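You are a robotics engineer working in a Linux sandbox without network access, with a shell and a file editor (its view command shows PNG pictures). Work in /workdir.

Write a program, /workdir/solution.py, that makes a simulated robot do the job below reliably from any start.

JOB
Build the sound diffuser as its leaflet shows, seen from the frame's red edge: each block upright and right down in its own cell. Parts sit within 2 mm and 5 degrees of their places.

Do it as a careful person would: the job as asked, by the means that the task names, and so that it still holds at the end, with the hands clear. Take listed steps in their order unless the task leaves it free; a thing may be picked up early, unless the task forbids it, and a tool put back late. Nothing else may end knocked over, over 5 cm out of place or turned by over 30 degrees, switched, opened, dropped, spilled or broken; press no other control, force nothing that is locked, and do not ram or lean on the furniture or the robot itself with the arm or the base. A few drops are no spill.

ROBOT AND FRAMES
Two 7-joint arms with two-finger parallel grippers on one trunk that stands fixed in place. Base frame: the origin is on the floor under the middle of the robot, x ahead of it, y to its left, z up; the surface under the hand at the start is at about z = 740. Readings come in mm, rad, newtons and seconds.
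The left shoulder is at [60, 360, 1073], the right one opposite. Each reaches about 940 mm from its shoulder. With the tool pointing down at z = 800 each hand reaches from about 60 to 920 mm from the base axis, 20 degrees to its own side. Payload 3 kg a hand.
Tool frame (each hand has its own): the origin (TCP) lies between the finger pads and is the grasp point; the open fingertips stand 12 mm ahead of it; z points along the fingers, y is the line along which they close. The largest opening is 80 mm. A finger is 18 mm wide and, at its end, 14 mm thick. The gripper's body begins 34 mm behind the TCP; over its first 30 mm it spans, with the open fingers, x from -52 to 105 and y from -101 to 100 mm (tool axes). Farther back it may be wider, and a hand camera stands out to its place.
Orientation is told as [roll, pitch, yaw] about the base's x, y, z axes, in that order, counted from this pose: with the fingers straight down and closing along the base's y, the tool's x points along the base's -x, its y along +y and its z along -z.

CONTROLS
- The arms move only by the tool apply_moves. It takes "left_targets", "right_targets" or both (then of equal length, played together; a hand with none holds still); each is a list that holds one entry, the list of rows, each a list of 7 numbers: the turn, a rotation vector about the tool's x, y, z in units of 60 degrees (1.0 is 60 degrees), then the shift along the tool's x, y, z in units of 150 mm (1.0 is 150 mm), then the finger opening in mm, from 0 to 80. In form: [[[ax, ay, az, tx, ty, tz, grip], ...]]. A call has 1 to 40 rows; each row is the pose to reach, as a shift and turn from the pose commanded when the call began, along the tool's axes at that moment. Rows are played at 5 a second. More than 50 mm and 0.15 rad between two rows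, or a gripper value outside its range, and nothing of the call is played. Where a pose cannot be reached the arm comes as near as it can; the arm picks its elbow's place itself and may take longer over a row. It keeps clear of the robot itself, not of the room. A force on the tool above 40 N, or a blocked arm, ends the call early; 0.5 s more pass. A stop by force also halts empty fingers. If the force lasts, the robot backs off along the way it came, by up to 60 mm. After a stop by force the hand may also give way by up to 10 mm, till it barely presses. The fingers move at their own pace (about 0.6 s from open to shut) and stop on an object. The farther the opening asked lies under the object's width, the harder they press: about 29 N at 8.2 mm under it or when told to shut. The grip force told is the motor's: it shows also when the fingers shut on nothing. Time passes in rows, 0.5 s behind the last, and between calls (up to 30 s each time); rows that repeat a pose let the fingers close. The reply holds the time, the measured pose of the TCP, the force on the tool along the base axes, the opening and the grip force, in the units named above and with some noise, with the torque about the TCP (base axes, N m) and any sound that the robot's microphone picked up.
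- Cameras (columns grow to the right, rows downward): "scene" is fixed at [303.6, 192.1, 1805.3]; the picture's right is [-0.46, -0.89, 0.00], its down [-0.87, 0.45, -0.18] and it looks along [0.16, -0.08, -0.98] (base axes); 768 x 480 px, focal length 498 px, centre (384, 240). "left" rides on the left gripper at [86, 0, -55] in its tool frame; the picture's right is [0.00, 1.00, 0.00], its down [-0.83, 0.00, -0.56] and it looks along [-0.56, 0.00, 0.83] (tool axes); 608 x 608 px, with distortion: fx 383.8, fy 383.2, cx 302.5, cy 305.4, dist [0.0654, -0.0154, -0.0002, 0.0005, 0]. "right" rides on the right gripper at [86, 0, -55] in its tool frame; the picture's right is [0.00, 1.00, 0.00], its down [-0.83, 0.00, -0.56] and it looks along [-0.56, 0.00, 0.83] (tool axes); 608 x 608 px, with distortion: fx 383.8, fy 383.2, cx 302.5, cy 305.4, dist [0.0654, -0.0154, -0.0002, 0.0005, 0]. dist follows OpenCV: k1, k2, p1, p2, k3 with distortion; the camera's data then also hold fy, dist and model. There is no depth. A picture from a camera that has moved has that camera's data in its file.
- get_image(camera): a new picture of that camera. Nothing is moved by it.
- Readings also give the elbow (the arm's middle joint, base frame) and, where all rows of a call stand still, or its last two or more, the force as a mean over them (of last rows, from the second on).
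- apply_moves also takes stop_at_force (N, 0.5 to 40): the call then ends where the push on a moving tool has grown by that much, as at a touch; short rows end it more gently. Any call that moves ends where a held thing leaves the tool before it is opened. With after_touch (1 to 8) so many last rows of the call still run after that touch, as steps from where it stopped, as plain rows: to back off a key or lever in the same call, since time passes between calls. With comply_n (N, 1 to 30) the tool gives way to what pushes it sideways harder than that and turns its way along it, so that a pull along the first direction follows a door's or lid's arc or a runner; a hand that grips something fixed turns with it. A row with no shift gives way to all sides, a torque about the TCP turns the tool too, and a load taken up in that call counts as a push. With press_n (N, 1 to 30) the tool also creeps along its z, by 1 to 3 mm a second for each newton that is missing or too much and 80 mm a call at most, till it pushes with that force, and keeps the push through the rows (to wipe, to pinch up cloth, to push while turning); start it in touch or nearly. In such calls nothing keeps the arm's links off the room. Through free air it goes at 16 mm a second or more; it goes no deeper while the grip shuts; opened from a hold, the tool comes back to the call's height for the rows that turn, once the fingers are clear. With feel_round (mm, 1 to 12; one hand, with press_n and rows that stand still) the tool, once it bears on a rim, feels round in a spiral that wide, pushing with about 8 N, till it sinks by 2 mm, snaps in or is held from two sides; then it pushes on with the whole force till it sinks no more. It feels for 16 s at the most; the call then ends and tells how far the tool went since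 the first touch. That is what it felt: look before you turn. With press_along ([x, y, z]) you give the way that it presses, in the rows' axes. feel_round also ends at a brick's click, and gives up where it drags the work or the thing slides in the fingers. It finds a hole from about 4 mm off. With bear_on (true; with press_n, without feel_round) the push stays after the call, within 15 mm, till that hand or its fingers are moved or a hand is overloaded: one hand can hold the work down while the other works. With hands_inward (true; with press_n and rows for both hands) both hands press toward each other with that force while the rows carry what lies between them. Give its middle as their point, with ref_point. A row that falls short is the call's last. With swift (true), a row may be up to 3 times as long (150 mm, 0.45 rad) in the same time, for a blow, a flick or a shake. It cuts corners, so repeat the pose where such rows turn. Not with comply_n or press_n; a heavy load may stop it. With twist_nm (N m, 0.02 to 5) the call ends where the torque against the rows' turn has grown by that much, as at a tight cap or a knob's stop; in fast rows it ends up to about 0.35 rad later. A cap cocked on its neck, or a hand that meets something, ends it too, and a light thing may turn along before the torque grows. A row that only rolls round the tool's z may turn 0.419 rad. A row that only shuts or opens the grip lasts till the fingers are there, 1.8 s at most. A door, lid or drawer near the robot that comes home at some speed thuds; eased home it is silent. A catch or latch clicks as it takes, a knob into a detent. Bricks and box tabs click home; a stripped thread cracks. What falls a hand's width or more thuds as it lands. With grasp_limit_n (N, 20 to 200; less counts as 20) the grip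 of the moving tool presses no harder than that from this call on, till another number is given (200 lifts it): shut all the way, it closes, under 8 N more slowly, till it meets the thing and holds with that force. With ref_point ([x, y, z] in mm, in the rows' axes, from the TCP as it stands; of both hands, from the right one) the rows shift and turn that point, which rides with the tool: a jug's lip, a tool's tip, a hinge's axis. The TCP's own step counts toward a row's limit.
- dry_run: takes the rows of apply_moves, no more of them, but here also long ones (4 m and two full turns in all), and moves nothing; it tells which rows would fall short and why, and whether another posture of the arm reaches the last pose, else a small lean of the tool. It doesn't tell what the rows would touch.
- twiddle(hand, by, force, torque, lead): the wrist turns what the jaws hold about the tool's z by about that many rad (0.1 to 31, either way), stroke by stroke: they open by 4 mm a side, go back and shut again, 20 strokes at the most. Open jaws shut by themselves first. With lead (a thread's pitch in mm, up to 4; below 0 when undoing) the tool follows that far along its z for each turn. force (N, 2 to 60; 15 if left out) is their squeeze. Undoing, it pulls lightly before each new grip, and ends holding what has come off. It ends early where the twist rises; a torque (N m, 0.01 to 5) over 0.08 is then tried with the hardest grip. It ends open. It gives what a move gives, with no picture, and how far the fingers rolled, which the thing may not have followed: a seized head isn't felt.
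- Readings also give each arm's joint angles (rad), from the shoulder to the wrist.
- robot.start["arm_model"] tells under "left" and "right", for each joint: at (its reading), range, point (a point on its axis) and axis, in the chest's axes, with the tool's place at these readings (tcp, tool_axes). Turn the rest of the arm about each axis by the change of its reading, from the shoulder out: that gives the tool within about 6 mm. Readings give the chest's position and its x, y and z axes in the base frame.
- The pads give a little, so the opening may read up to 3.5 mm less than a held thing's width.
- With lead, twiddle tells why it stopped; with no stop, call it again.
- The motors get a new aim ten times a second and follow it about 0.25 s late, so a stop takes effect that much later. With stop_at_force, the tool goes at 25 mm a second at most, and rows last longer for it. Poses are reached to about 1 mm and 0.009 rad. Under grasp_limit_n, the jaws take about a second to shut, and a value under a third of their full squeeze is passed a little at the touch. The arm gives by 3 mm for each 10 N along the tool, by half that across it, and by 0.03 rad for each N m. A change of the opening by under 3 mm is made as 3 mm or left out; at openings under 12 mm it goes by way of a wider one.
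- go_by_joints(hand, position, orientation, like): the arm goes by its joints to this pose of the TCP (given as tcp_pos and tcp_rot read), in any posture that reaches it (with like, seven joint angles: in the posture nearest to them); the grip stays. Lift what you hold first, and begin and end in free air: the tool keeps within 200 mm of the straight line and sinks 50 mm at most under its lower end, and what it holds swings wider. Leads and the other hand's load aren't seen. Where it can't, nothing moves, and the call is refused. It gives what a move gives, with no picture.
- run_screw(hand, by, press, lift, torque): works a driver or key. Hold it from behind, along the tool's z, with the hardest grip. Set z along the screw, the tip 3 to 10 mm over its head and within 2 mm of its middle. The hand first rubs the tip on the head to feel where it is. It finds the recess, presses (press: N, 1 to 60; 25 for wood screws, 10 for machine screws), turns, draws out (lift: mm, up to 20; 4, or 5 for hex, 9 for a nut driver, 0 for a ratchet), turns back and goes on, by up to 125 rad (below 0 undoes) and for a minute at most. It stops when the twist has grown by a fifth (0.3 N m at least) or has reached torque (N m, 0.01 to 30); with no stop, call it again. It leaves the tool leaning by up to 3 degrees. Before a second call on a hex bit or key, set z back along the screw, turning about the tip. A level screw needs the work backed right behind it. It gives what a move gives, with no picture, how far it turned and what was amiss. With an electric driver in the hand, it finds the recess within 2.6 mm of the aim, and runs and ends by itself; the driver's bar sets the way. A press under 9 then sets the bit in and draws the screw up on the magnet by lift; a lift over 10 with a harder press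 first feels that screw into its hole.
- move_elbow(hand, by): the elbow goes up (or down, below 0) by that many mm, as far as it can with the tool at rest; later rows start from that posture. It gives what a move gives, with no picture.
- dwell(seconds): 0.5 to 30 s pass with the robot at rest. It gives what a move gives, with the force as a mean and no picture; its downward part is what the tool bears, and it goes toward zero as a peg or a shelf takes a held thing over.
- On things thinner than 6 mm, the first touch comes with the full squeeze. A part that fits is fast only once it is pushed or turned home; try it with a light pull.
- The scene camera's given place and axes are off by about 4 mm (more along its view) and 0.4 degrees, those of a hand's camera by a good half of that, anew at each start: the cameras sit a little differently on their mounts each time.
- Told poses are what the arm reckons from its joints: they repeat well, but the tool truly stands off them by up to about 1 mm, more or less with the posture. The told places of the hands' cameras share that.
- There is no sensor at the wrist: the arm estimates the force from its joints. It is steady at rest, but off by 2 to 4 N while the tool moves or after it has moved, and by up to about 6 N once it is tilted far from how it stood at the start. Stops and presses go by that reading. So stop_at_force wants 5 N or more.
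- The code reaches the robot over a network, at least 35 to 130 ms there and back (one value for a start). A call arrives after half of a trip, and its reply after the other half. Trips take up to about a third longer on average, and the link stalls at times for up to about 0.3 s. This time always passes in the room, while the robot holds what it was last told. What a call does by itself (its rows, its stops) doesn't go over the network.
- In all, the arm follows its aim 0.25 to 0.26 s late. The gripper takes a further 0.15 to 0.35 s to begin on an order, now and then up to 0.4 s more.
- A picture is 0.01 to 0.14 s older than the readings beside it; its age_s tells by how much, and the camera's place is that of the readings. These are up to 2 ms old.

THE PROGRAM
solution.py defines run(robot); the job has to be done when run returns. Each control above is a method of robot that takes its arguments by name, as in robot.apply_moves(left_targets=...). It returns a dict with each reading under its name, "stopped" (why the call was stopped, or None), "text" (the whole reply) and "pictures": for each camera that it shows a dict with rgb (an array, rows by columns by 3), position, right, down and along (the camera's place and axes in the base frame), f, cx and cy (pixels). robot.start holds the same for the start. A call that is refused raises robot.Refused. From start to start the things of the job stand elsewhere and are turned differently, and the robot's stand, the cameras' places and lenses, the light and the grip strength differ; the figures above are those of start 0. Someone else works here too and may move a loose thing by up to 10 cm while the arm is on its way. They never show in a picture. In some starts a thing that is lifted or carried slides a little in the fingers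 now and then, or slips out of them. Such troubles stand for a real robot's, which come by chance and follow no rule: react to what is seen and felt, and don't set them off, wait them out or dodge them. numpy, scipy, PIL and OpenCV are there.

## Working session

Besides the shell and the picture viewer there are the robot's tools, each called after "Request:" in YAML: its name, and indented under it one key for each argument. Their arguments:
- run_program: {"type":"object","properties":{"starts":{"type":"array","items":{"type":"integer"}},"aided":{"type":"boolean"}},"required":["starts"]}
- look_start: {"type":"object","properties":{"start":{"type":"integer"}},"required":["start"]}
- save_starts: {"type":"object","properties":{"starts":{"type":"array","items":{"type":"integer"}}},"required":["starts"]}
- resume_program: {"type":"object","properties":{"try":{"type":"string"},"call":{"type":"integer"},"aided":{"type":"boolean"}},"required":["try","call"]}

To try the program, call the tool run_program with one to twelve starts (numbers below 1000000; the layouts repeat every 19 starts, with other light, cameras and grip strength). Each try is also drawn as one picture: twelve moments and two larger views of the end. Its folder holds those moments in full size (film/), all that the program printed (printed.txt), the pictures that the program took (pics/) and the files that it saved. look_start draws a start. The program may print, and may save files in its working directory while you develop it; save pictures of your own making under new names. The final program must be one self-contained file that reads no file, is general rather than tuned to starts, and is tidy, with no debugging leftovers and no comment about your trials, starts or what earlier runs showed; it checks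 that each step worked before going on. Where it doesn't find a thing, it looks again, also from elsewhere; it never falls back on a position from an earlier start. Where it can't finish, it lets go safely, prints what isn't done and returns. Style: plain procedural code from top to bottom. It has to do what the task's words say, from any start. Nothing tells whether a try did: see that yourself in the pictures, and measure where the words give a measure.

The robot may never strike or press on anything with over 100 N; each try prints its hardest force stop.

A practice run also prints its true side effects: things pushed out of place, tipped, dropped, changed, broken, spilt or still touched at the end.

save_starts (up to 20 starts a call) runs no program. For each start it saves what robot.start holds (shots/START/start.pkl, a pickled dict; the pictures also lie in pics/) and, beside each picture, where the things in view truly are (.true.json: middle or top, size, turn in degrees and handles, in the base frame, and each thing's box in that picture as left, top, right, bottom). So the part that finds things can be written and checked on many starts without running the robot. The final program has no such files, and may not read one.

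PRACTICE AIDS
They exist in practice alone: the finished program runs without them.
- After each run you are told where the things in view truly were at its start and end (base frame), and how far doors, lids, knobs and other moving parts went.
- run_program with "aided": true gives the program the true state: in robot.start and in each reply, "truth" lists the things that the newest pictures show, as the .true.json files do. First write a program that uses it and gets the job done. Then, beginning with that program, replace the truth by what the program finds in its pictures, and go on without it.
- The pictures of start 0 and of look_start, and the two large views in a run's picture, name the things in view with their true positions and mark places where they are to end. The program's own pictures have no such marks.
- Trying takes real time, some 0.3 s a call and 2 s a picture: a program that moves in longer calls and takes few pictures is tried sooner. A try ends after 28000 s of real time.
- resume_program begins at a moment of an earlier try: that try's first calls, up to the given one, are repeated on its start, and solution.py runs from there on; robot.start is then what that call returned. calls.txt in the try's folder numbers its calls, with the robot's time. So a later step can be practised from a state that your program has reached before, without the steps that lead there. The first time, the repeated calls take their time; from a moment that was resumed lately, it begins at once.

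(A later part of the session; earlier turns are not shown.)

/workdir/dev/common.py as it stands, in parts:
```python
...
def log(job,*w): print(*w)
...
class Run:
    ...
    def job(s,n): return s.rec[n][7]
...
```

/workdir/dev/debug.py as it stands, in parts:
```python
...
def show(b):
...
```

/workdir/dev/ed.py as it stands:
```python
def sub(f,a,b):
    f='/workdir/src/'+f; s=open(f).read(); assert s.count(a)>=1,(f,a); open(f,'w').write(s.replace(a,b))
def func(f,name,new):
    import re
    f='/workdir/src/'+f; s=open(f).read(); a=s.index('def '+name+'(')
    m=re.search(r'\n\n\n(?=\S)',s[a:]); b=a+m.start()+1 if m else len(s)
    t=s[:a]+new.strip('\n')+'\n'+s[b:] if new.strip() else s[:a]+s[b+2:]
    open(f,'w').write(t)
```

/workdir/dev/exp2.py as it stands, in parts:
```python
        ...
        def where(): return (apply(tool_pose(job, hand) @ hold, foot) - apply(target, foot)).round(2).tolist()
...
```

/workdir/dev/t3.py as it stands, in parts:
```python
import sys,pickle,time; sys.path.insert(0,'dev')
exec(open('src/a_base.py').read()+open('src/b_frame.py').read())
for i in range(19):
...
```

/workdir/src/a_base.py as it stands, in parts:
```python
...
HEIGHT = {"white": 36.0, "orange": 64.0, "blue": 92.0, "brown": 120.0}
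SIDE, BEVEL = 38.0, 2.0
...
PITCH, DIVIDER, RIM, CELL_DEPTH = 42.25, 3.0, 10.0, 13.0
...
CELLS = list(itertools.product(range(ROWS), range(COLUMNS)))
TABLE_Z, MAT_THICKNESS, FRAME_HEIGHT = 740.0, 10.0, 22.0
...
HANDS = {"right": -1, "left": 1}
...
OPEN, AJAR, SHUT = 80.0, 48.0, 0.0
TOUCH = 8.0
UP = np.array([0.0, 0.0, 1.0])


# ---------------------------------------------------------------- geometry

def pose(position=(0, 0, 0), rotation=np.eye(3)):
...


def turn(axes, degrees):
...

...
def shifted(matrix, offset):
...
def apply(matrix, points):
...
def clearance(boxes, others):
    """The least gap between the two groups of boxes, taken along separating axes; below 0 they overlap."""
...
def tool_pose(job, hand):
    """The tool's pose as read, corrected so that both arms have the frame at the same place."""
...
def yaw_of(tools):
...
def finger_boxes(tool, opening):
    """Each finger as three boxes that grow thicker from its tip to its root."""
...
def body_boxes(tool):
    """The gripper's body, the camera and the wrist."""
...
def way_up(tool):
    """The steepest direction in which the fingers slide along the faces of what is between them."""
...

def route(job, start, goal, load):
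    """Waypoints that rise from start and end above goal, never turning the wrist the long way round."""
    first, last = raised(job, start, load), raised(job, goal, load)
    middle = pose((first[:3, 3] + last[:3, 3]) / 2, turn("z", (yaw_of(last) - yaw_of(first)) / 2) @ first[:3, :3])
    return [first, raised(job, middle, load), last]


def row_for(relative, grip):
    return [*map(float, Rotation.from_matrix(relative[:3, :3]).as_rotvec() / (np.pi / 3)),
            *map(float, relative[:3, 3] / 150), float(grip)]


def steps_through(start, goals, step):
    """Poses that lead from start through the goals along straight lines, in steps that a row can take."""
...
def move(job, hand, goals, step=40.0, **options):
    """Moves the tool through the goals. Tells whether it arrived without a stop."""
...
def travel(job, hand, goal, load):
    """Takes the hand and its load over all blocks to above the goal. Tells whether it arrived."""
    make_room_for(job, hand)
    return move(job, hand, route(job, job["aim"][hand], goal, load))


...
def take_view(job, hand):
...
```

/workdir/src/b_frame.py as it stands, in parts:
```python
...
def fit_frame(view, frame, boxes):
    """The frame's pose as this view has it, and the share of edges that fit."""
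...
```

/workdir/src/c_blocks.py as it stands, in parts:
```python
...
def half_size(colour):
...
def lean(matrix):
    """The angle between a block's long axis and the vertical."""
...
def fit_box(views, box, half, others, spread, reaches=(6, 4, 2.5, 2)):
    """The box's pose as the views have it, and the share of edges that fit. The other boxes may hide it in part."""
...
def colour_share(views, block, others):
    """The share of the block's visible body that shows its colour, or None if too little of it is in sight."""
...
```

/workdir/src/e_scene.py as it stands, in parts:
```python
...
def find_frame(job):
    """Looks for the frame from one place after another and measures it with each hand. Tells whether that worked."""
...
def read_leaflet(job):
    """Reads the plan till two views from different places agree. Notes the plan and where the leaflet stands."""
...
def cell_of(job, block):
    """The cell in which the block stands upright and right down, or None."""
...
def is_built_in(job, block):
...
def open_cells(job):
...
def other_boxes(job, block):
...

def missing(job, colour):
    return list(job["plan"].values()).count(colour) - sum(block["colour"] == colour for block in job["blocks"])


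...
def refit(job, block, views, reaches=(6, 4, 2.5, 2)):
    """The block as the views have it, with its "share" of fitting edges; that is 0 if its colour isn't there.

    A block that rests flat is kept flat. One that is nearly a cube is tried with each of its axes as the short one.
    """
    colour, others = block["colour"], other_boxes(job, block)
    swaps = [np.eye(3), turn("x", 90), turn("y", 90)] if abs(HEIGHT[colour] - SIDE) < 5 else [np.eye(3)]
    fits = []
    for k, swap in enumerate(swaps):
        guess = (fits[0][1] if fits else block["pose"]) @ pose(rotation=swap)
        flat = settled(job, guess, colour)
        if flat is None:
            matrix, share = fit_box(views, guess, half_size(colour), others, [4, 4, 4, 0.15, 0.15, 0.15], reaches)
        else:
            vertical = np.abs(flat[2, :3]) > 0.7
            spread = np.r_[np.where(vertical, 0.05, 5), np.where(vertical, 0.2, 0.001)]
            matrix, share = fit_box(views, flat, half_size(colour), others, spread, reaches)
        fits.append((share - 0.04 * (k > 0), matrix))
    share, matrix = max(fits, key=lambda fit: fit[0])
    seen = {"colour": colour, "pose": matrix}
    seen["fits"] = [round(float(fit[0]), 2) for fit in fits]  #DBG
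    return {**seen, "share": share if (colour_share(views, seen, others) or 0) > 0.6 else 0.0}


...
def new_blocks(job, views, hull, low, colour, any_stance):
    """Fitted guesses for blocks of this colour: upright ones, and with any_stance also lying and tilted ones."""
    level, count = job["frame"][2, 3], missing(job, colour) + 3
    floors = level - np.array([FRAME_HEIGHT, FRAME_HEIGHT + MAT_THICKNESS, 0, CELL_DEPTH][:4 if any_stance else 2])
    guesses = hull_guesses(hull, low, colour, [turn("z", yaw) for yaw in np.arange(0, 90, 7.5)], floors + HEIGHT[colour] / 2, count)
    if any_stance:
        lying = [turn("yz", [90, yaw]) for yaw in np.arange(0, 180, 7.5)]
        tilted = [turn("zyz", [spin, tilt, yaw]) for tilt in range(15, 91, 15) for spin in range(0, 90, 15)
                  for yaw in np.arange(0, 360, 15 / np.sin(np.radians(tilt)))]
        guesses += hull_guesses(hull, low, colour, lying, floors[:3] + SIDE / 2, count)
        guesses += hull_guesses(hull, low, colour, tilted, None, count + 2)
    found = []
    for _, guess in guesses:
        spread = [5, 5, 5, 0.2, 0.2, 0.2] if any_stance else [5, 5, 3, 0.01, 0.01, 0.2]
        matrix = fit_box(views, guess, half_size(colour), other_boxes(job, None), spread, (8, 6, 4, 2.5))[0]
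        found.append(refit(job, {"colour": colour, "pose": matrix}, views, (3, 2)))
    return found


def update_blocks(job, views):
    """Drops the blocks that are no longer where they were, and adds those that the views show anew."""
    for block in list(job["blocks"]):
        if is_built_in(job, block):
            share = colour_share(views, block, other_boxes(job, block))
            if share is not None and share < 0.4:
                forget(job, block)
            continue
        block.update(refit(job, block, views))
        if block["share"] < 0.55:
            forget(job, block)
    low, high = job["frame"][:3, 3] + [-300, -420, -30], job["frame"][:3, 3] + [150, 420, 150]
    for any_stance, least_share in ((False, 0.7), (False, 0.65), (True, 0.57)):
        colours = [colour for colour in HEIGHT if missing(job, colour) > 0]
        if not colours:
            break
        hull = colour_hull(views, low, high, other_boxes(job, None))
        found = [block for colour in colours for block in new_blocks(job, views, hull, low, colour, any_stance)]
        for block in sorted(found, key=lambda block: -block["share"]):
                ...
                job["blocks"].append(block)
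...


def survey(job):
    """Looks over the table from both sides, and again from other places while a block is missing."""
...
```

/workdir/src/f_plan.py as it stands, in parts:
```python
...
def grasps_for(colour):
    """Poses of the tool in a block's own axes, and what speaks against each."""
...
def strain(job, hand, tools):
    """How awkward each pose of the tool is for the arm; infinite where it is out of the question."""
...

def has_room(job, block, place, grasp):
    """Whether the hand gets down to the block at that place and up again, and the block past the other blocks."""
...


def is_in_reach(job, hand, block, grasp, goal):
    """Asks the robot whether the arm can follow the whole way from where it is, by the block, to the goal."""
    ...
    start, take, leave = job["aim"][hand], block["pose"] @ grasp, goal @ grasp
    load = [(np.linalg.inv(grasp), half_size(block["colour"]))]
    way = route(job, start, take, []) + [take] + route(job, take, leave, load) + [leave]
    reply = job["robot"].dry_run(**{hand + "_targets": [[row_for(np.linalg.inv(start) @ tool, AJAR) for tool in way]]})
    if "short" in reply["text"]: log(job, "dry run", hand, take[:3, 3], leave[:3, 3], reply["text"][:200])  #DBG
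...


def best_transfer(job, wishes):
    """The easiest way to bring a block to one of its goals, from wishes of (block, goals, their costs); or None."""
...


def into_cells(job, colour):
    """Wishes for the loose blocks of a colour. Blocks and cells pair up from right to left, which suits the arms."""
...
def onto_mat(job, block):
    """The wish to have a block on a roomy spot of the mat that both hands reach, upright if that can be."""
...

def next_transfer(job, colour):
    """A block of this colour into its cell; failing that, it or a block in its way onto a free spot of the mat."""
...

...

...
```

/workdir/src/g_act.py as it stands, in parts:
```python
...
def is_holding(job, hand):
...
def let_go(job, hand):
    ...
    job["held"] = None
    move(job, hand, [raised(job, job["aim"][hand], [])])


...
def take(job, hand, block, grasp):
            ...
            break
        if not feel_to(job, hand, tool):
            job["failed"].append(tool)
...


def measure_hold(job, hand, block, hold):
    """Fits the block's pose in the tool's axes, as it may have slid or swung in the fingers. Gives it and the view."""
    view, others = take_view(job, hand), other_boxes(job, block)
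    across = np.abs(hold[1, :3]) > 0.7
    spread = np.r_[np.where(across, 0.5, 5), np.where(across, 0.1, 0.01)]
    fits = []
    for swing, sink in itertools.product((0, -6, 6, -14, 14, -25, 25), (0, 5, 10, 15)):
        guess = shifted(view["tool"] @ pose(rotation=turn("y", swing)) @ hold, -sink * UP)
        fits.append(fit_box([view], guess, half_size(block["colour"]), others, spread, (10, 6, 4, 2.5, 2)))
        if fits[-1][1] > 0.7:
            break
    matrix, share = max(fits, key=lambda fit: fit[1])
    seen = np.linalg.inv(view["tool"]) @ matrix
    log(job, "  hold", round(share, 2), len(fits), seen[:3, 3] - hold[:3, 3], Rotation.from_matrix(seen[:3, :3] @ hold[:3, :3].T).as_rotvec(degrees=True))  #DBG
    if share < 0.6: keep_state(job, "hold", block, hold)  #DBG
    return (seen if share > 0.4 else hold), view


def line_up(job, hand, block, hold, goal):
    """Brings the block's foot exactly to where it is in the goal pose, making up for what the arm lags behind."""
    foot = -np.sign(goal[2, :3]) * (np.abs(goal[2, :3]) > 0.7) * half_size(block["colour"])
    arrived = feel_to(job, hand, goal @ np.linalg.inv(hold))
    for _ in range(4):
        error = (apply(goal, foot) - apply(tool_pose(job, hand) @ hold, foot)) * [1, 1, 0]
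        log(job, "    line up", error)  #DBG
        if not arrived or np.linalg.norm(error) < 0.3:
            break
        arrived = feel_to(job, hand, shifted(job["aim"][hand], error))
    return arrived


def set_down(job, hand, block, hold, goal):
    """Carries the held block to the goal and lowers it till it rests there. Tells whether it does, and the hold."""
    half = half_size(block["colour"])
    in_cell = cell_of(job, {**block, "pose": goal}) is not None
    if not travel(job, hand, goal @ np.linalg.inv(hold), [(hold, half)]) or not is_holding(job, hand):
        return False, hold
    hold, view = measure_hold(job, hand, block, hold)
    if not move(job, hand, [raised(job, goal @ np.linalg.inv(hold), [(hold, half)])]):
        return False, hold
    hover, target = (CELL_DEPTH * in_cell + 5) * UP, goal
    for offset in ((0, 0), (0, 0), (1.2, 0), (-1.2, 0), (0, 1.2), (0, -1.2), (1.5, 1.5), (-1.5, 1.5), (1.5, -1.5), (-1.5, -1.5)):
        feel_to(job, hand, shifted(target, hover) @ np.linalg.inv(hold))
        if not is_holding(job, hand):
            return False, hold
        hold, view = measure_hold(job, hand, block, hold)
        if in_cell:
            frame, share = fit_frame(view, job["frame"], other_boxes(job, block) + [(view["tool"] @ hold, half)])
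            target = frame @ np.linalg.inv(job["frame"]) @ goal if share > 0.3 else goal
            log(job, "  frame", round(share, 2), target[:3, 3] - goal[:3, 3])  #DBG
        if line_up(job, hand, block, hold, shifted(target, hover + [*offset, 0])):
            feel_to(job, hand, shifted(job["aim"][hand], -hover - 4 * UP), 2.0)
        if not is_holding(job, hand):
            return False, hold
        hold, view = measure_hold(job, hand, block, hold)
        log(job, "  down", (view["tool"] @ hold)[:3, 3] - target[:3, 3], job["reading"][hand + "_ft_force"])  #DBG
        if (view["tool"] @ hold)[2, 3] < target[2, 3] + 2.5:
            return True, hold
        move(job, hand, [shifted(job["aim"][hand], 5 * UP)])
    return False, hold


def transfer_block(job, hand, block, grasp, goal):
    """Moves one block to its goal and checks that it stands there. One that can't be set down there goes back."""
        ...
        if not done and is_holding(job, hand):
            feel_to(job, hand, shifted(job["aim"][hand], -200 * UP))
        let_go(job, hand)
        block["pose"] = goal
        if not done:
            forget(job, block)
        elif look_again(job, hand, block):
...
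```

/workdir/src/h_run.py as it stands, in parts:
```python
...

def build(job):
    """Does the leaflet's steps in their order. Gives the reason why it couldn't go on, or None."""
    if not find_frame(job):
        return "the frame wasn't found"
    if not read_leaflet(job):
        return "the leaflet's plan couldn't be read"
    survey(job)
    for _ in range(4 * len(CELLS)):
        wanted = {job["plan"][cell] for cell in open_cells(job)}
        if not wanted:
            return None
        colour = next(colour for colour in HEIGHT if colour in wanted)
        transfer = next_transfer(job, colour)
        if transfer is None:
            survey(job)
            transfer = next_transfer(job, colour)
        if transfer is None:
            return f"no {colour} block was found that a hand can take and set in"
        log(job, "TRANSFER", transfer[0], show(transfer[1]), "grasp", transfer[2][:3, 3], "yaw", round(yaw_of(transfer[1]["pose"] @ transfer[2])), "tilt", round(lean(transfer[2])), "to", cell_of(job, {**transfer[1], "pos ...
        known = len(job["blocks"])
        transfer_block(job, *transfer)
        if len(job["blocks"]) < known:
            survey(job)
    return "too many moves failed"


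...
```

Request:
run_program:
  starts: [3,5]

```text
start 3: the program ran to its end; ended at 315 s after 207 calls; force stops 0; side effects: none; picture: runs/012_start3/film.png
truly, at the start (base frame, mm): white diffuser block middle [436.0, 35.0, 768.0], turned -90.0 degrees; white diffuser block middle [436.0, -195.0, 768.0], turned -87.0 degrees; white diffuser block middle [417.0, 202.0, 768.0], turned -30.0 degrees; white diffuser block middle [436.0, -278.0, 768.0], turned -90.0 degrees; orange diffuser block middle [436.0, 118.0, 782.0], turned -87.0 degrees; orange diffuser block middle [436.0, -352.0, 782.0], turned -93.0 degrees; orange diffuser block middle [511.0, 192.0, 782.0], turned -90.0 degrees; orange diffuser block middle [500.0, -269.0, 782.0], turned -66.0 degrees; orange diffuser block middle [511.0, 118.0, 782.0], turned -94.0 degrees; blue diffuser block middle [511.0, -352.0, 796.0], turned -90.0 degrees; blue diffuser block middle [586.0, 192.0, 796.0], turned -87.0 degrees; blue diffuser block middle [586.0, -278.0, 796.0], turned -94.0 degrees; blue diffuser block middle [584.0, 98.0, 796.0], turned 79.0 degrees; blue diffuser block middle [586.0, -352.0, 796.0], turned -87.0 degrees; brown diffuser block middle [661.0, 192.0, 810.0], turned -94.0 degrees; brown diffuser block middle [661.0, -278.0, 810.0], turned -90.0 degrees
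truly, at the end (base frame, mm): white diffuser block middle [436.0, 35.0, 768.0], turned -90.0 degrees; white diffuser block middle [436.0, -195.0, 768.0], turned -87.0 degrees; white diffuser block middle [417.0, 202.0, 768.0], turned -30.0 degrees; white diffuser block middle [436.0, -278.0, 768.0], turned -90.0 degrees; orange diffuser block middle [436.0, 118.0, 782.0], turned -87.0 degrees; orange diffuser block middle [436.0, -352.0, 782.0], turned -93.0 degrees; orange diffuser block middle [511.0, 192.0, 782.0], turned -90.0 degrees; orange diffuser block middle [500.0, -269.0, 782.0], turned -66.0 degrees; orange diffuser block middle [511.0, 118.0, 782.0], turned -94.0 degrees; blue diffuser block middle [511.0, -352.0, 796.0], turned -90.0 degrees; blue diffuser block middle [586.0, 192.0, 796.0], turned -87.0 degrees; blue diffuser block middle [586.0, -278.0, 796.0], turned -94.0 degrees; blue diffuser block middle [584.0, 98.0, 796.0], turned 79.0 degrees; blue diffuser block middle [586.0, -352.0, 796.0], turned -87.0 degrees; brown diffuser block middle [661.0, 192.0, 810.0], turned -94.0 degrees; brown diffuser block middle [661.0, -278.0, 810.0], turned -90.0 degrees
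Not finished: experiment. Cells still to fill, as (row from the red edge, column from the right): [(0, 0), (0, 1), (0, 2), (0, 3), (0, 4), (0, 5), (1, 0), (1, 1), (1, 2), (1, 3), (1, 4), (1, 5), (2, 0), (2, 1), (2, 2), (2, 3), (2, 4), (2, 5)]

start 5: the program ran to its end; ended at 263 s after 181 calls; force stops 0; side effects: none; picture: runs/012_start5/film.png
truly, at the start (base frame, mm): white diffuser block middle [392.0, -123.0, 768.0], turned -65.0 degrees; white diffuser block middle [410.0, -239.0, 768.0], turned -128.0 degrees; white diffuser block middle [386.0, 92.0, 768.0], turned -93.0 degrees; white diffuser block middle [393.0, -352.0, 768.0], turned 48.0 degrees; orange diffuser block middle [386.0, 18.0, 782.0], turned -87.0 degrees; orange diffuser block middle [386.0, -452.0, 782.0], turned -94.0 degrees; orange diffuser block middle [461.0, 92.0, 782.0], turned -90.0 degrees; orange diffuser block middle [459.0, -356.0, 782.0], turned 75.0 degrees; orange diffuser block middle [461.0, 18.0, 782.0], turned -94.0 degrees; blue diffuser block middle [461.0, -452.0, 796.0], turned -90.0 degrees; blue diffuser block middle [536.0, 92.0, 796.0], turned -87.0 degrees; blue diffuser block middle [536.0, -378.0, 796.0], turned -94.0 degrees; blue diffuser block middle [536.0, 18.0, 796.0], turned -90.0 degrees; blue diffuser block middle [536.0, -452.0, 796.0], turned -87.0 degrees; brown diffuser block middle [611.0, 92.0, 810.0], turned -94.0 degrees; brown diffuser block middle [611.0, -378.0, 810.0], turned -90.0 degrees
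truly, at the end (base frame, mm): white diffuser block middle [392.0, -123.0, 768.0], turned -65.0 degrees; white diffuser block middle [410.0, -239.0, 768.0], turned -128.0 degrees; white diffuser block middle [386.0, 92.0, 768.0], turned -93.0 degrees; white diffuser block middle [393.0, -352.0, 768.0], turned 48.0 degrees; orange diffuser block middle [386.0, 18.0, 782.0], turned -87.0 degrees; orange diffuser block middle [386.0, -452.0, 782.0], turned -94.0 degrees; orange diffuser block middle [461.0, 92.0, 782.0], turned -90.0 degrees; orange diffuser block middle [459.0, -356.0, 782.0], turned 75.0 degrees; orange diffuser block middle [461.0, 18.0, 782.0], turned -94.0 degrees; blue diffuser block middle [461.0, -452.0, 796.0], turned -90.0 degrees; blue diffuser block middle [536.0, 92.0, 796.0], turned -87.0 degrees; blue diffuser block middle [536.0, -378.0, 796.0], turned -94.0 degrees; blue diffuser block middle [536.0, 18.0, 796.0], turned -90.0 degrees; blue diffuser block middle [536.0, -452.0, 796.0], turned -87.0 degrees; brown diffuser block middle [688.0, 20.0, 765.0], turned -180.0 degrees; brown diffuser block middle [611.0, -378.0, 810.0], turned -90.0 degrees
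Not finished: experiment. Cells still to fill, as (row from the red edge, column from the right): [(0, 0), (0, 1), (0, 2), (0, 3), (0, 4), (0, 5), (1, 0), (1, 1), (1, 2), (1, 3), (1, 4), (1, 5), (2, 0), (2, 1), (2, 2), (2, 3), (2, 4), (2, 5)]
```

```bash
cd /workdir && for d in runs/012*; do grep -v "  found\|move ended\|calibr\|leaflet\|line up\|mat \| hold \| down " $d/log.txt | cut -c1-230 | head -120; done
```

```text
  94.3 p23  survey 6 {'white': 0, 'orange': 0, 'blue': 0, 'brown': 0}
  99.7 p23  TRANSFER left brown [660.1 118.6 810.3] yaw 3 lean 0 sh 0.82  [ 0.  0. 49.] 0.0 (1, 4)
 103.6 p24    look brown [659.8 118.7 810.3] yaw 3 lean 0 sh 0.61  [-0.3  0.  -0. ]
 106.2 p25    look brown [660.5 118.5 810.3] yaw 3 lean 0 sh 0.65  [ 0.7 -0.2 -0. ]
 108.1 p25    grip 37.8 30.4
 116.1 p28  0.65 0.94 foot moved [ 0.1 -0.5 -0. ] frame [-0.   0.2  0. ]
 120.6 p28  [0 0] [0.18, -0.93, 14.9] [-0.02, -0.23, 15.1] IN [-0.02, 0.07, 9.0]
 124.2 p28  [0 0] [-0.02, -0.03, 15.4] IN [-0.22, -0.03, 9.4]
 132.7 p28  [0.5 0. ] [-0.22, 0.07, 15.3] [0.88, 0.38, 15.0] [0.68, -0.62, 15.4] [0.58, 0.38, 15.4] IN [0.26, -0.14, 9.1]
 141.2 p28  [1 0] [0.59, 0.44, 15.0] [1.69, 0.54, 15.5] [0.39, -0.16, 15.1] [1.49, -0.26, 15.1] IN [0.45, 0.23, 8.0]
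 148.2 p28  [-0.5  0. ] [-0.41, 0.74, 15.2] [-0.9, -0.66, 15.2] [-0.51, 0.14, 15.2] IN [-0.51, -0.28, 9.2]
 156.7 p28  [-1  0] [-0.51, 0.14, 15.4] [-1.31, 0.04, 15.2] [-1.21, 0.14, 15.4] [-1.41, 0.33, 15.3] IN [-0.69, 0.23, 9.1]
 165.2 p28  [0.  0.5] [0.29, -0.46, 15.4] [-0.11, 1.24, 15.1] [0.49, 0.84, 15.0] [-0.11, -0.26, 15.2] IN [-0.2, -0.36, 9.1]
 173.7 p28  [0 1] [0.39, 1.04, 15.8] [-0.61, 1.44, 15.1] [0.39, 0.54, 15.1] [-0.01, 1.24, 14.9] IN [-0.52, 0.17, 9.4]
 180.6 p28  [ 0.  -0.5] [-0.51, -0.36, 15.7] [0.2, -0.66, 15.2] [0.09, -0.56, 15.4] IN [0.3, -0.36, 9.5]
 189.1 p28  [ 0 -1] [0.29, -0.36, 15.6] [-0.2, -1.46, 15.5] [-0.3, -1.06, 15.3] [-0.3, -1.06, 15.3] IN [0.1, -0.46, 8.7]
 212.5 p31  TRANSFER right orange [ 435.3 -351.7  782.3] yaw 86 lean 0 sh 0.82  [ 0.  0. 21.] 0.0 (0, 1)
 214.5 p32    look orange [ 435.3 -351.2  782.3] yaw 87 lean 0 sh 1.00  [-0.   0.5  0. ]
 219.4 p33    look orange [ 435.3 -351.4  782.3] yaw 87 lean 0 sh 0.90  [ 0.  -0.2 -0. ]
 221.2 p33    grip 37.5 29.7
 229.9 p36  0.91 0.91 foot moved [ 0.5 -0.3 -0. ] frame [0.  1.2 0.1]
 237.6 p36  [0 0] [-0.85, 1.14, 15.31] [-0.06, -0.26, 16.01] [0.25, 0.54, 16.11] [-0.26, -0.36, 15.91] IN [-0.16, -0.36, 10.01]
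 244.5 p36  [0 0] [0.25, 0.24, 15.81] [-0.26, -0.36, 16.31] [0.15, 0.04, 16.11] IN [0.05, 0.44, 9.91]
 248.2 p36  [0.5 0. ] [0.65, -0.06, 15.71] IN [0.25, 0.13, 12.11]
 252.2 p36  [1 0] [0.85, 0.03, 15.91] IN [0.65, 0.03, 12.11]
 260.9 p36  [-0.5  0. ] [-0.05, 0.54, 16.01] [-0.66, -0.56, 15.91] [-0.35, 0.34, 15.61] [-0.45, 0.24, 15.51] IN [-0.55, 0.14, 9.91]
 267.8 p36  [-1  0] [-1.45, 0.24, 15.91] [-1.25, 0.04, 15.81] [-1.05, -0.16, 16.11] IN [-0.86, -0.56, 9.71]
 276.3 p36  [0.  0.5] [0.35, 0.14, 16.11] [-0.45, 0.34, 15.51] [0.35, 1.14, 16.31] [0.25, 0.34, 16.01] IN [0.15, 0.44, 10.11]
 280.1 p36  [0 1] [0.15, 0.94, 15.51] IN [0.05, 0.18, 10.21]
 283.8 p36  [ 0.  -0.5] [-0.06, -0.36, 15.71] IN [0.14, -0.66, 9.81]
 292.3 p36  [ 0 -1] [-0.46, -1.06, 16.21] [0.34, -0.76, 15.21] [0.44, -1.06, 16.21] [-0.66, -1.06, 16.01] IN [-0.66, -0.86, 9.91]
  57.7 p17  survey 6 {'white': 0, 'orange': 0, 'blue': 0, 'brown': 0}
  57.7 p17  TRANSFER right brown [610.7  92.3 810.7] yaw 88 lean 0 sh 0.91  [ 0.  0. 49.] 0.0 (0, 5)
  64.4 p18    look brown [610.3  92.1 810.7] yaw 87 lean 0 sh 0.80  [-0.4 -0.2 -0. ]
  67.0 p19    look brown [611.3  92.4 810.7] yaw 87 lean 0 sh 0.84  [1.  0.3 0. ]
  68.7 p19    grip 37.8 26.3
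  76.8 p22  0.77 0.93 foot moved [-1.1  0.5 -0. ] frame [-0.4  0.   0.1]
  82.7 p22  [0 0] [0.06, 0.41, 14.94] [0.06, 0.31, 15.34] [0.07, -0.09, 15.24] IN [-0.03, -0.19, 8.84]
  90.9 p22  [0 0] [0.17, -0.49, 14.74] [0.17, -0.59, 15.24] [-0.34, 1.11, 14.44] [-0.03, -0.29, 15.04] IN [0.07, -0.39, 8.84]
  99.3 p22  [0.5 0. ] [0.17, -0.39, 14.84] [0.56, 0.61, 15.04] [0.97, -0.78, 15.04] [0.56, 0.71, 14.94] rim [0.66, 0.42, 12.64]
 107.5 p22  [1 0] [0.86, 0.42, 15.24] [0.77, -0.48, 15.04] [0.47, -0.09, 14.54] [1.67, 0.02, 15.04] rim [0.62, 0.35, 12.14]
 115.8 p22  [-0.5  0. ] [0.22, -0.81, 15.43] [-1.18, 0.07, 15.53] [-0.48, 0.39, 15.73] [-0.3, -0.93, 15.53] IN [0.02, -0.63, 9.33]
 124.0 p22  [-1  0] [-0.08, 0.07, 15.43] [-1.4, 0.57, 15.53] [-1.3, -0.93, 15.53] [-1.28, 0.98, 15.73] IN [-0.56, 0.37, 9.43]
 129.2 p22  [0.  0.5] [0.82, 0.17, 15.23] [0.02, 0.39, 15.43] IN [-0.08, 0.27, 9.53]
 132.8 p22  [0 1] [-0.18, 0.99, 15.33] IN [-0.4, 0.25, 9.73]
 136.4 p22  [ 0.  -0.5] [0.0, -0.53, 15.13] IN [0.12, -0.63, 9.53]
 140.1 p22  [ 0 -1] [0.12, -0.81, 15.33] IN [-0.08, -0.71, 9.43]
 145.4 p22  TRANSFER right orange [ 385.9 -452.3  782.7] yaw 87 lean 0 sh 0.82  [ 0.  0. 21.] 0.0 (1, 0)
 149.4 p23    look orange [ 385.9 -451.7  782.7] yaw 87 lean 0 sh 0.92  [-0.   0.5  0. ]
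 154.2 p24    look orange [ 386.2 -451.8  782.7] yaw 86 lean 0 sh 0.97  [ 0.4 -0.1 -0. ]
 156.0 p24    grip 37.6 27.2
 165.3 p27  0.98 0.95 foot moved [0.3 0.3 0. ] frame [0.2 0.4 0.3]
 172.7 p27  [0 0] [-0.33, 0.12, 15.21] [0.57, -0.78, 15.31] [-0.33, 0.12, 15.21] [-0.23, 0.02, 15.11] IN [-0.22, 0.52, 9.71]
 180.9 p27  [0 0] [-0.43, 0.42, 15.31] [-0.03, -0.38, 15.31] [0.47, -0.38, 15.11] [0.17, 0.62, 15.41] IN [-0.12, 0.72, 9.41]
 189.1 p27  [0.5 0. ] [0.27, -0.28, 15.31] [0.17, -0.28, 15.01] [0.47, 0.42, 15.61] [0.47, 0.32, 15.51] IN [0.78, 0.52, 9.11]
 197.4 p27  [1 0] [0.67, -0.38, 15.21] [1.67, -0.18, 15.21] [0.67, 0.22, 15.41] [0.77, 0.22, 15.21] IN [0.68, 0.42, 9.71]
 205.6 p27  [-0.5  0. ] [-0.03, 0.02, 15.41] [-0.83, -0.08, 15.51] [-0.73, -0.18, 15.11] [0.07, 0.02, 15.11] IN [-0.12, 0.37, 9.31]
 212.3 p27  [-1  0] [-0.73, 0.02, 15.01] [-1.63, -0.29, 15.51] [-0.93, 0.22, 15.51] IN [-0.42, 0.42, 8.91]
 219.0 p27  [0.  0.5] [-0.23, 1.32, 15.21] [0.27, 0.22, 15.41] [-0.03, 0.72, 15.21] IN [-0.32, 0.62, 9.21]
 227.3 p27  [0 1] [-0.63, 0.92, 15.51] [0.27, 1.32, 15.31] [0.27, 1.22, 15.21] [-0.63, 1.12, 15.11] IN [-0.82, 0.92, 9.51]
 235.6 p27  [ 0.  -0.5] [0.37, -0.88, 15.11] [0.17, 0.02, 15.21] [-0.53, -0.58, 14.91] [0.27, -0.58, 15.21] rim [0.18, -0.18, 12.61]
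 243.8 p27  [ 0 -1] [1.38, -1.88, 14.51] [0.17, -0.68, 15.01] [0.17, -0.78, 15.01] [-0.32, -0.98, 14.51] IN [-0.73, -0.01, 9.11]
```

```bash
cd /workdir && grep -A4 "^ 140.1" runs/012_start5/log.txt | cut -c1-250; grep -n "" runs/012_start5/calls.txt | sed -n 100,116p | cut -c1-330; grep "calibr\|leaflet\|survey\|mat\|found" runs/012_start3/log.txt | tail -12 | cut -c1-200
```

```text
 140.1 p22  [ 0 -1] [0.12, -0.81, 15.33] IN [-0.08, -0.71, 9.43]
 143.5 p22  move ended right stopped in row 10 (right hand): the held thing left the tool; the commanded [ 0.2 -0.2 -0. ] 0.24
 145.4 p22  TRANSFER right orange [ 385.9 -452.3  782.7] yaw 87 lean 0 sh 0.82  [ 0.  0. 21.] 0.0 (1, 0)
 149.4 p23    look orange [ 385.9 -451.7  782.7] yaw 87 lean 0 sh 0.92  [-0.   0.5  0. ]
 154.2 p24    look orange [ 386.2 -451.8  782.7] yaw 86 lean 0 sh 0.97  [ 0.4 -0.1 -0. ]
100:100 144.6 s apply_moves
101:101 145.4 s apply_moves
102:102 145.5 s dry_run
103:103 149.4 s apply_moves
104:104 149.5 s get_image
105:105 154.2 s apply_moves
106:106 154.3 s get_image
107:107 156.0 s apply_moves
108:108 156.0 s get_image
109:109 160.0 s apply_moves
110:110 160.0 s get_image
111:111 165.3 s apply_moves
112:112 165.3 s get_image
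113:113 166.7 s apply_moves
114:114 168.3 s apply_moves
115:115 169.8 s apply_moves
116:116 171.3 s apply_moves
  94.3 p23    found orange [510.3 118.3 782.3] yaw 86 lean 0 sh 0.91  False
  94.3 p23    found orange [ 499.5 -268.5  782.3] yaw 23 lean 0 sh 0.88  False
  94.3 p23    found blue [585.7 192.1 796.3] yaw 3 lean 0 sh 0.88  False
  94.3 p23    found orange [510.6 192.  782.3] yaw 0 lean 0 sh 0.88  False
  94.3 p23    found orange [435.5 118.1 782.3] yaw 4 lean 0 sh 0.86  False
  94.3 p23    found brown [660.1 118.6 810.3] yaw 3 lean 0 sh 0.82  False
  94.3 p23    found orange [ 435.3 -351.7  782.3] yaw 86 lean 0 sh 0.82  False
  94.3 p23    found white [435.6  35.  768.3] yaw 90 lean 0 sh 0.81 [0.81, 0.63, 0.61] False
  94.3 p23    found white [416.7 202.  768.3] yaw 60 lean 0 sh 0.80 [0.8, 0.59, 0.62] False
  94.3 p23    found white [ 435.  -277.6  768.3] yaw 89 lean 0 sh 0.79 [0.79, 0.76, 0.54] False
  94.3 p23    found white [ 435.1 -194.8  768.3] yaw 4 lean 0 sh 0.78 [0.78, 0.58, 0.68] False
  94.3 p23  survey 6 {'white': 0, 'orange': 0, 'blue': 0, 'brown': 0}
```

View /workdir/runs/012_start5/film.png

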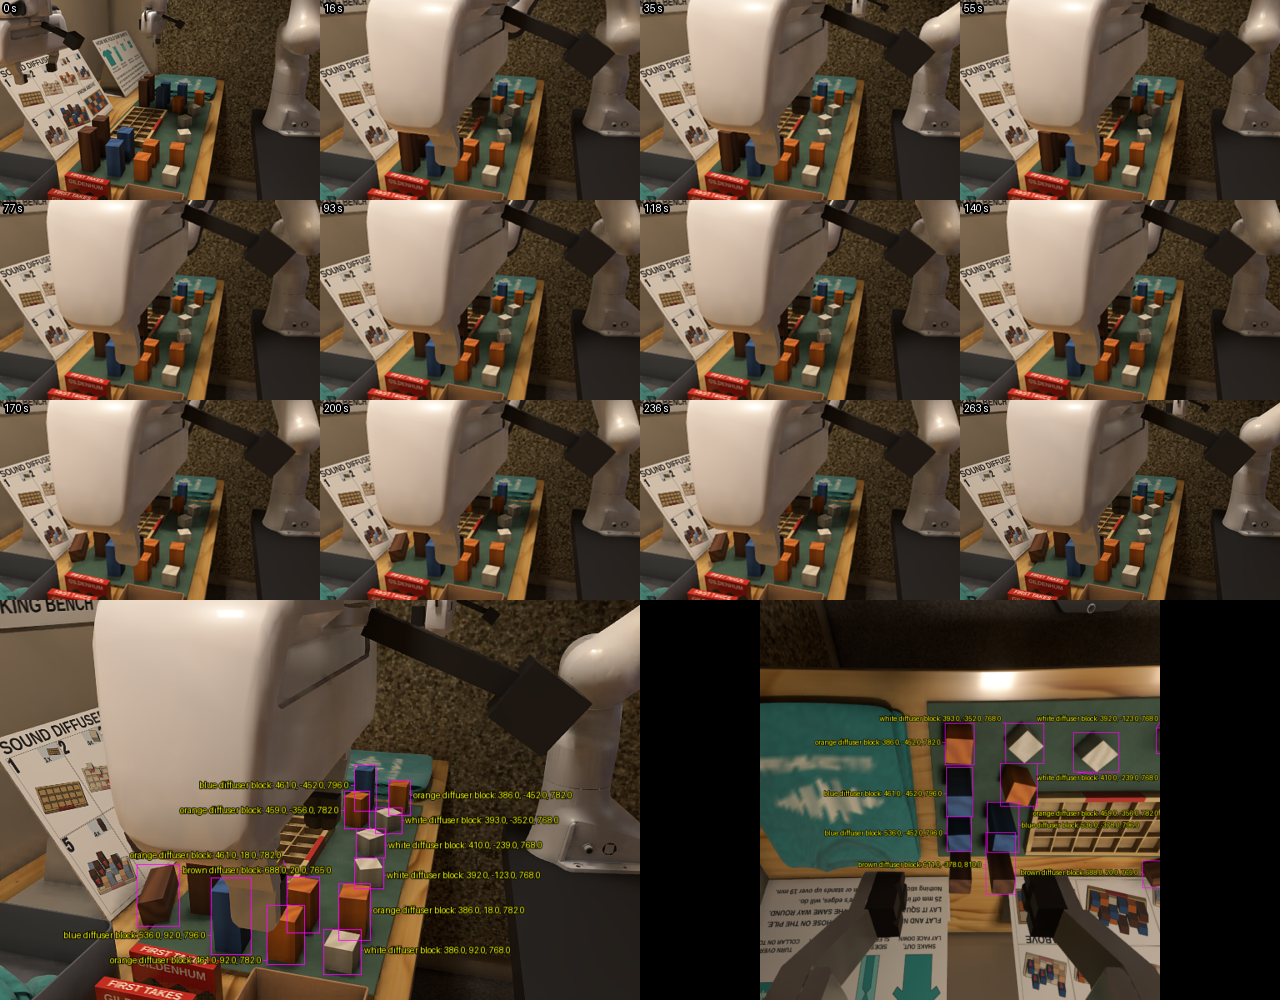

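```bash
cd /workdir && grep "calibr\|leaflet" runs/012_start3/log.txt | cut -c1-200; cd dev && python3 - <<'E'
from ed import *
func('a_base.py','raised','''
def hand_and_load(tool, opening, load):
    """All boxes that move with the tool; those of the load are given in the tool's axes."""
    return finger_boxes(tool, opening) + body_boxes(tool) + [(tool @ box, half) for box, half in load]


def raised(tool, load, level):
    """The tool's pose, lifted till nothing of the hand and its load is under the level."""
    bottom = min(map(lowest, hand_and_load(tool, OPEN, load)))
    return shifted(tool, way_up(tool) * max(level - bottom, 0) / max(way_up(tool)[2], 0.5))


def free_level(job):
    """A level above all blocks, wherever they may stand."""
    return max([TABLE_Z + MAT_THICKNESS + max(HEIGHT.values())] + list(map(highest, other_boxes(job, job["held"])))) + CARRY_GAP
''')
func('a_base.py','route','''
def route(job, start, goal, load):
    """Waypoints that rise from start and end above goal. The empty hand goes high, a load only as high as it must."""
    top = free_level(job)
    for level in [*np.arange(TABLE_Z + MAT_THICKNESS + CARRY_GAP + 5, top, 10.0), top] if load else [top]:
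        first, last = raised(start, load, level), raised(goal, load, level)
        middle = pose((first[:3, 3] + last[:3, 3]) / 2, turn("z", (yaw_of(last) - yaw_of(first)) / 2) @ first[:3, :3])
        way = [first, raised(middle, load, level), last]
        if level == top or all(clearance(hand_and_load(tool, AJAR, load), other_boxes(job, job["held"]) + job["ground"]) > CARRY_GAP
                               for tool in [first] + steps_through(first, way[1:], 25.0)):
            return way
''')
sub('a_base.py','TOUCH = 8.0\n','TOUCH, CARRY_GAP = 8.0, 22.0\n')
sub('a_base.py','''    """Takes the hand and its load over all blocks to above the goal. Tells whether it arrived."""''','''    """Takes the hand and its load over the blocks to above the goal. Tells whether it arrived."""''')
sub('a_base.py','''    return move(job, hand, route(job, job["aim"][hand], goal, load))''','''    return move(job, hand, route(job, job["aim"][hand], goal, load), 20.0 if load else 40.0)''')
sub('f_plan.py','''    load = [(np.linalg.inv(grasp), half_size(block["colour"]))]
    way = route(job, start, take, []) + [take] + route(job, take, leave, load) + [leave]
''','''    way = route(job, start, take, []) + [take] + route(job, take, leave, []) + [leave]
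''')
func('f_plan.py','has_room','''
def has_room(job, block, place, grasp, margin=2.0):
    """Whether the hand gets down to the block at that place and up again, and the block past the other blocks."""
    tool, box, others = place @ grasp, (place, half_size(block["colour"])), other_boxes(job, block)
    lifts = [pose(height * way_up(tool)) for height in (0, 15, 35, 70, 120)]
    fixtures = [fixture for fixture in job["fixtures"] if clearance([box], [fixture]) > -15]
    fingers = [part for lift in lifts for part in finger_boxes(lift @ tool, AJAR)]
    body = [part for lift in lifts for part in body_boxes(lift @ tool)]
    return (clearance(fingers + body, others + [box] + job["ground"]) > margin and clearance(body, fixtures) > margin
            and clearance([(lift @ place, box[1]) for lift in lifts], others) > -1.5)
''')
func('f_plan.py','best_transfer','''
def transfers_for(job, wishes):
    """The ways to bring a block to one of its goals, easiest first, from wishes of (block, goals, their costs)."""
    options = []
    for (block, goals, goal_costs), hand in itertools.product(wishes, HANDS):
        grasps, grasp_costs = grasps_for(block["colour"])
        taking = grasp_costs + strain(job, hand, block["pose"] @ grasps) + (hand != job["hand"])
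        for k in np.flatnonzero(np.isfinite(taking)):
            costs = taking[k] + goal_costs + strain(job, hand, goals @ grasps[k])
            options += [(costs[n], hand, block, k, grasps[k], goals[n]) for n in np.argsort(costs)[:25] if np.isfinite(costs[n])]
    can_take = {}
    for _, hand, block, k, grasp, goal in sorted(options, key=lambda option: option[0]):
        if (id(block), k) not in can_take:
            can_take[id(block), k] = has_room(job, block, block["pose"], grasp)
        if can_take[id(block), k] and has_room(job, block, goal, grasp):
            yield hand, block, grasp, goal


def best_transfer(job, wishes):
    """The easiest transfer that the arm can follow, as (hand, block, grasp, goal); or None."""
    return next((transfer for transfer in itertools.islice(transfers_for(job, wishes), 60) if is_in_reach(job, *transfer)), None)
''')
func('f_plan.py','next_transfer','''
def clears_the_way(job, colour, transfer):
    """Whether a block of this colour could go into its cell after this transfer."""
    _, moved, _, goal = transfer
    after = {**job, "blocks": [{**block, "pose": goal} if block is moved else block for block in job["blocks"]]}
    return next(transfers_for(after, into_cells(after, colour)), None) is not None


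def next_transfer(job, colour):
    """A block of this colour into its cell; failing that, it or a block in its way onto a free spot of the mat."""
    wishes = into_cells(job, colour)
    transfer = best_transfer(job, wishes)
    if transfer or not wishes:
        return transfer
    wanted = np.concatenate([np.array([block["pose"] for block, _, _ in wishes]), wishes[0][1]])

    def nearness(block):
        return np.linalg.norm((wanted[:, :3, 3] - block["pose"][:3, 3])[:, :2], axis=1).min()

    candidates = []
    for block in sorted(job["blocks"], key=nearness):
        transfer = nearness(block) < 160 and not is_built_in(job, block) and best_transfer(job, [onto_mat(job, block)])
        if transfer and clears_the_way(job, colour, transfer):
            return transfer
        if transfer and not block.get("set aside"):
            candidates.append(transfer)
    # No single move is enough: first what has fallen, then the nearest block of another colour.
    return min(candidates, key=lambda each: (lean(each[1]["pose"]) < 4, each[1]["colour"] == colour), default=None)
''')
func('g_act.py','feel_to','''
def feel_to(job, hand, goals, step=20.0):
    """Moves slowly and stops at a touch. Tells whether the tool arrived without one."""
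    return move(job, hand, goals, step, stop_at_force=TOUCH)
''')
sub('g_act.py','raised(job, job["aim"][hand], [])','raised(job["aim"][hand], [], free_level(job))')
sub('g_act.py','if not feel_to(job, hand, tool):','if not feel_to(job, hand, [tool]):')
sub('g_act.py','feel_to(job, hand, shifted(job["aim"][hand], -200 * UP))','feel_to(job, hand, [shifted(job["aim"][hand], -200 * UP)])')
func('g_act.py','measure_hold','''
def measure_hold(job, hand, block, hold):
    """The block's pose in the tool's axes, and the view that shows it.

    The block is taken to have slid or swung in the fingers only where that fits the picture clearly better.
    """
    view, half, others = take_view(job, hand), half_size(block["colour"]), hiding_boxes(job, block)
    across, lengthwise = np.abs(hold[1, :3]) > 0.7, np.arange(3) == np.abs(hold[2, :3]).argmax()
    matrix, share = fit_box([view], view["tool"] @ hold, half, others, np.r_[np.where(lengthwise, 0.05, 1), np.where(across, 0.01, 0.005)])
    first = share  #DBG
    for swing, sink in itertools.product((0, -6, 6, -14, 14, -25, 25, -40, 40, -55, 55), (0, 5, 10, 15)):
        guess = shifted(view["tool"] @ pose(rotation=turn("y", swing)) @ hold, -sink * UP)
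        other, other_share = fit_box([view], guess, half, others, np.r_[np.where(across, 0.5, 5), np.where(across, 0.1, 0.01)], (10, 6, 4, 2.5, 2))
        if other_share - 0.12 > max(share, 0.3):
            matrix, share = other, other_share - 0.12
        if share > 0.65:
            break
    seen = np.linalg.inv(view["tool"]) @ matrix
    log(job, "  hold", first, "SLID" if share != first else "", other_share, swing, sink, seen[:3, 3] - hold[:3, 3], Rotation.from_matrix(seen[:3, :3] @ hold[:3, :3].T).as_rotvec(degrees=True))  #DBG
    return seen, view
''')
func('g_act.py','line_up','''
def line_up(job, hand, block, hold, goal):
    """Brings the block's foot to where it is in the goal pose, making up for what the arm lags behind.

    Each correction ends going down, as the way into the cell does, so that the lag stays the same.
    """
    foot = [0, 0, -np.sign(goal[2, 2]) * HEIGHT[block["colour"]] / 2]
    aim = goal @ np.linalg.inv(hold)
    for _ in range(4):
        if not feel_to(job, hand, [shifted(aim, 5 * UP), aim], 3.0):
            break
        error = (apply(goal, foot) - apply(tool_pose(job, hand) @ hold, foot)) * [1, 1, 0]
        log(job, "    line up", error)  #DBG
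        if np.abs(error).max() < 0.45:
            break
        aim = shifted(aim, 0.8 * error)


def lower(job, hand, hold, goal):
    """Lowers the held block till it bears. Tells whether it is then as far down as the goal."""
    for _ in range(2):
        feel_to(job, hand, [shifted(job["aim"][hand], (goal[2, 3] - 5 - (job["aim"][hand] @ hold)[2, 3]) * UP)], 2.5)
        above = (tool_pose(job, hand) @ hold)[2, 3] - goal[2, 3]
        log(job, "  down", (tool_pose(job, hand) @ hold)[:3, 3] - goal[:3, 3], job["reading"][hand + "_ft_force"])  #DBG
        if not 2 < above < CELL_DEPTH - 3:
            break
    return above <= 2 and is_holding(job, hand)
''')
func('g_act.py','set_down','''
def set_down(job, hand, block, hold, goal):
    """Carries the held block to the goal and lowers it till it rests there. Tells whether it does, and the hold.

    A block that lands on the cell's rim is lifted and tried again a little to the side.
    """
    half = half_size(block["colour"])
    in_cell = cell_of(job, {**block, "pose": goal}) is not None
    if not travel(job, hand, goal @ np.linalg.inv(hold), [(hold, half)]) or not is_holding(job, hand):
        return False, hold
    hold, view = measure_hold(job, hand, block, hold)
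    if not has_room(job, block, goal, np.linalg.inv(hold), -2.0) or not travel(job, hand, goal @ np.linalg.inv(hold), [(hold, half)]):
        return False, hold
    rim, target = CELL_DEPTH * in_cell, goal
    for offset in SEARCH_OFFSETS if in_cell else SEARCH_OFFSETS[:2]:
        feel_to(job, hand, [shifted(target, (rim + 7) * UP) @ np.linalg.inv(hold)])
        if not is_holding(job, hand):
            break
        hold, view = measure_hold(job, hand, block, hold)
        if in_cell:
            frame, share = fit_frame(view, job["frame"], other_boxes(job, block) + [(view["tool"] @ hold, half)])
            target = frame @ np.linalg.inv(job["frame"]) @ goal if share > 0.3 else goal
            log(job, "  frame", round(share, 2), target[:3, 3] - goal[:3, 3], offset)  #DBG
            line_up(job, hand, block, hold, shifted(target, [*offset, rim + 2]))
        if lower(job, hand, hold, target):
            return True, hold
        move(job, hand, [shifted(job["aim"][hand], 7 * UP)])
    return False, hold
''')
sub('a_base.py','UP = np.array([0.0, 0.0, 1.0])\n','''UP = np.array([0.0, 0.0, 1.0])
SEARCH_OFFSETS = [(0, 0), (0, 0), (-1.1, 0), (1.1, 0), (0, 1.1), (0, -1.1), (-1.4, 1.4), (-1.4, -1.4), (1.4, 1.4), (1.4, -1.4),
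                  (-2.3, 0), (2.3, 0)]
''')
sub('e_scene.py','''def missing(''','''def hiding_boxes(job, block):
    """What may hide a part of the block: the other blocks and the frame."""
    return other_boxes(job, block) + job["ground"][2:]


def missing(''')
sub('e_scene.py','''    colour, others = block["colour"], other_boxes(job, block)
    swaps = [np.eye(3), turn("x", 90), turn("y", 90)] if abs(HEIGHT[colour] - SIDE) < 5 else [np.eye(3)]
''','''    colour, others = block["colour"], hiding_boxes(job, block)
    in_doubt = abs(HEIGHT[colour] - SIDE) < 5 and not block.get("set in")
    swaps = [np.eye(3), turn("x", 90), turn("y", 90)] if in_doubt else [np.eye(3)]
''')
sub('e_scene.py','colour_share(views, block, other_boxes(job, block))','colour_share(views, block, hiding_boxes(job, block))')
sub('e_scene.py','fit_box(views, guess, half_size(colour), other_boxes(job, None), spread','fit_box(views, guess, half_size(colour), hiding_boxes(job, None), spread')
sub('g_act.py','''        block["pose"] = goal
''','''        block["pose"] = goal
        block["set in"] = is_built_in(job, block)
''')
func('h_run.py','build','''
def build(job):
    """Does the leaflet's steps in their order. Gives the reason why it couldn't go on, or None."""
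    if not find_frame(job):
        return "the frame wasn't found"
    if not read_leaflet(job):
        return "the leaflet's plan couldn't be read"
    survey(job)
    just_surveyed = True
    for _ in range(4 * len(CELLS)):
        wanted = {job["plan"][cell] for cell in open_cells(job)}
        colour = next((colour for colour in HEIGHT if colour in wanted), None)
        transfer = colour and next_transfer(job, colour)
        known = len(job["blocks"])
        if transfer:
            log(job, "TRANSFER", transfer[0], show(transfer[1]), "grasp", transfer[2][:3, 3], "yaw", round(yaw_of(transfer[1]["pose"] @ transfer[2])), "tilt", round(lean(transfer[2])), "to", cell_of(job, {**transfer[1], "pose": transfer[3]}) or (transfer[3][:3, 3], round(lean(transfer[3]))), round(yaw_of(transfer[3] @ transfer[2])))  #DBG
            transfer_block(job, *transfer)
        elif just_surveyed:
            return colour and f"no {colour} block was found that a hand can take and set in"
        just_surveyed = not transfer or len(job["blocks"]) < known
        if just_surveyed:
            survey(job)
    return "too many moves failed"
''')
E
cd .. && dev/build.sh; cd dev; python3 t11.py 13 9 | grep "|" | cut -c1-1000
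```

```text
  15.2 p5   calibrated right [616.  -79.9 772. ] [-0.  -0.   0.2] 0.95
  30.6 p9   calibrated left [615.8 -79.9 772.5] [0. 0. 0.] 0.95
  32.4 p10  leaflet left 20 0 None
  40.1 p11  leaflet right -110 0 None
  41.7 p12  leaflet right -40 0 blorwhblorbrorbrblwhbrorwhblorbrwhbl
  49.6 p13  leaflet left 110 0 None
  57.1 p14  leaflet right -200 0 None
  64.2 p15  leaflet left 220 0 None
  66.1 p16  leaflet left 20 12 None
  74.3 p17  leaflet right -110 12 blorwhblorbrorbrblwhbrorwhblorbrwhbl
1195 solution.py
l:wh/wh d7 t0 y-66>0 (0, 2) | r:wh/wh d7 t8 y105>0 (1, 3) | r:wh/wh d2 t0 y-3>0 (2, 4) | r:wh/wh d2 t0 y-0>0 (array([ 426., -113.,  768.]), np.float64(0.0)) | r:wh/wh d2 t15 y0>-90 (2, 0) | r:or/or d11 t0 y4>0 (2, 2) | r:or/or d11 t0 y-0>90 (1, 5) | r:or/or d11 t8 y-4>0 (0, 4) | r:or/or d11 t0 y-3>0 (0, 1) | r:or/or d2 t15 y-7>-90 (1, 0) | r:bl/bl d11 t0 y0>0 (0, 3) | r:bl/bl d11 t0 y0>0 (0, 0) | r:bl/bl d11 t8 y-4>0 (1, 2) | r:bl/bl d11 t8 y4>0 (2, 1) | r:bl/bl d7 t8 y3>0 (2, 5) | r:br/br d11 t0 y-3>0 (1, 1) | r:br/br d11 t0 y-17>0 (2, 3) | l:br/br d11 t0 y3>0 (1, 4) | l:br/br d11 t0 y-3>0 (0, 5) | 2.2870163917541504
r:wh/wh d7 t0 y10>0 (1, 3) | r:wh/wh d7 t0 y-58>0 (0, 2) | r:wh/wh d7 t0 y-0>90 (2, 4) | r:wh/wh d2 t0 y-0>-90 (2, 0) | r:or/or d11 t0 y4>0 (2, 2) | r:or/or d11 t0 y-26>-90 (1, 0) | r:or/or d11 t8 y-4>0 (0, 4) | r:or/or d11 t0 y-0>0 (0, 1) | r:or/or d2 t0 y4>0 (array([ 476., -113.,  782.]), np.float64(0.0)) | r:or/or d2 t15 y0>90 (1, 5) | r:bl/bl d11 t0 y0>0 (2, 1) | r:bl/bl d11 t0 y-4>0 (1, 2) | r:bl/bl d11 t8 y3>0 (0, 0) | r:bl/bl d7 t8 y-0>0 (0, 3) | r:bl/bl d7 t8 y3>90 (2, 5) | r:br/br d11 t0 y1>0 (2, 3) | r:br/br d11 t0 y-3>0 (1, 1) | l:br/br d11 t0 y-3>0 (0, 5) | l:br/br d11 t0 y27>0 (1, 4) | 2.257281541824341
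```

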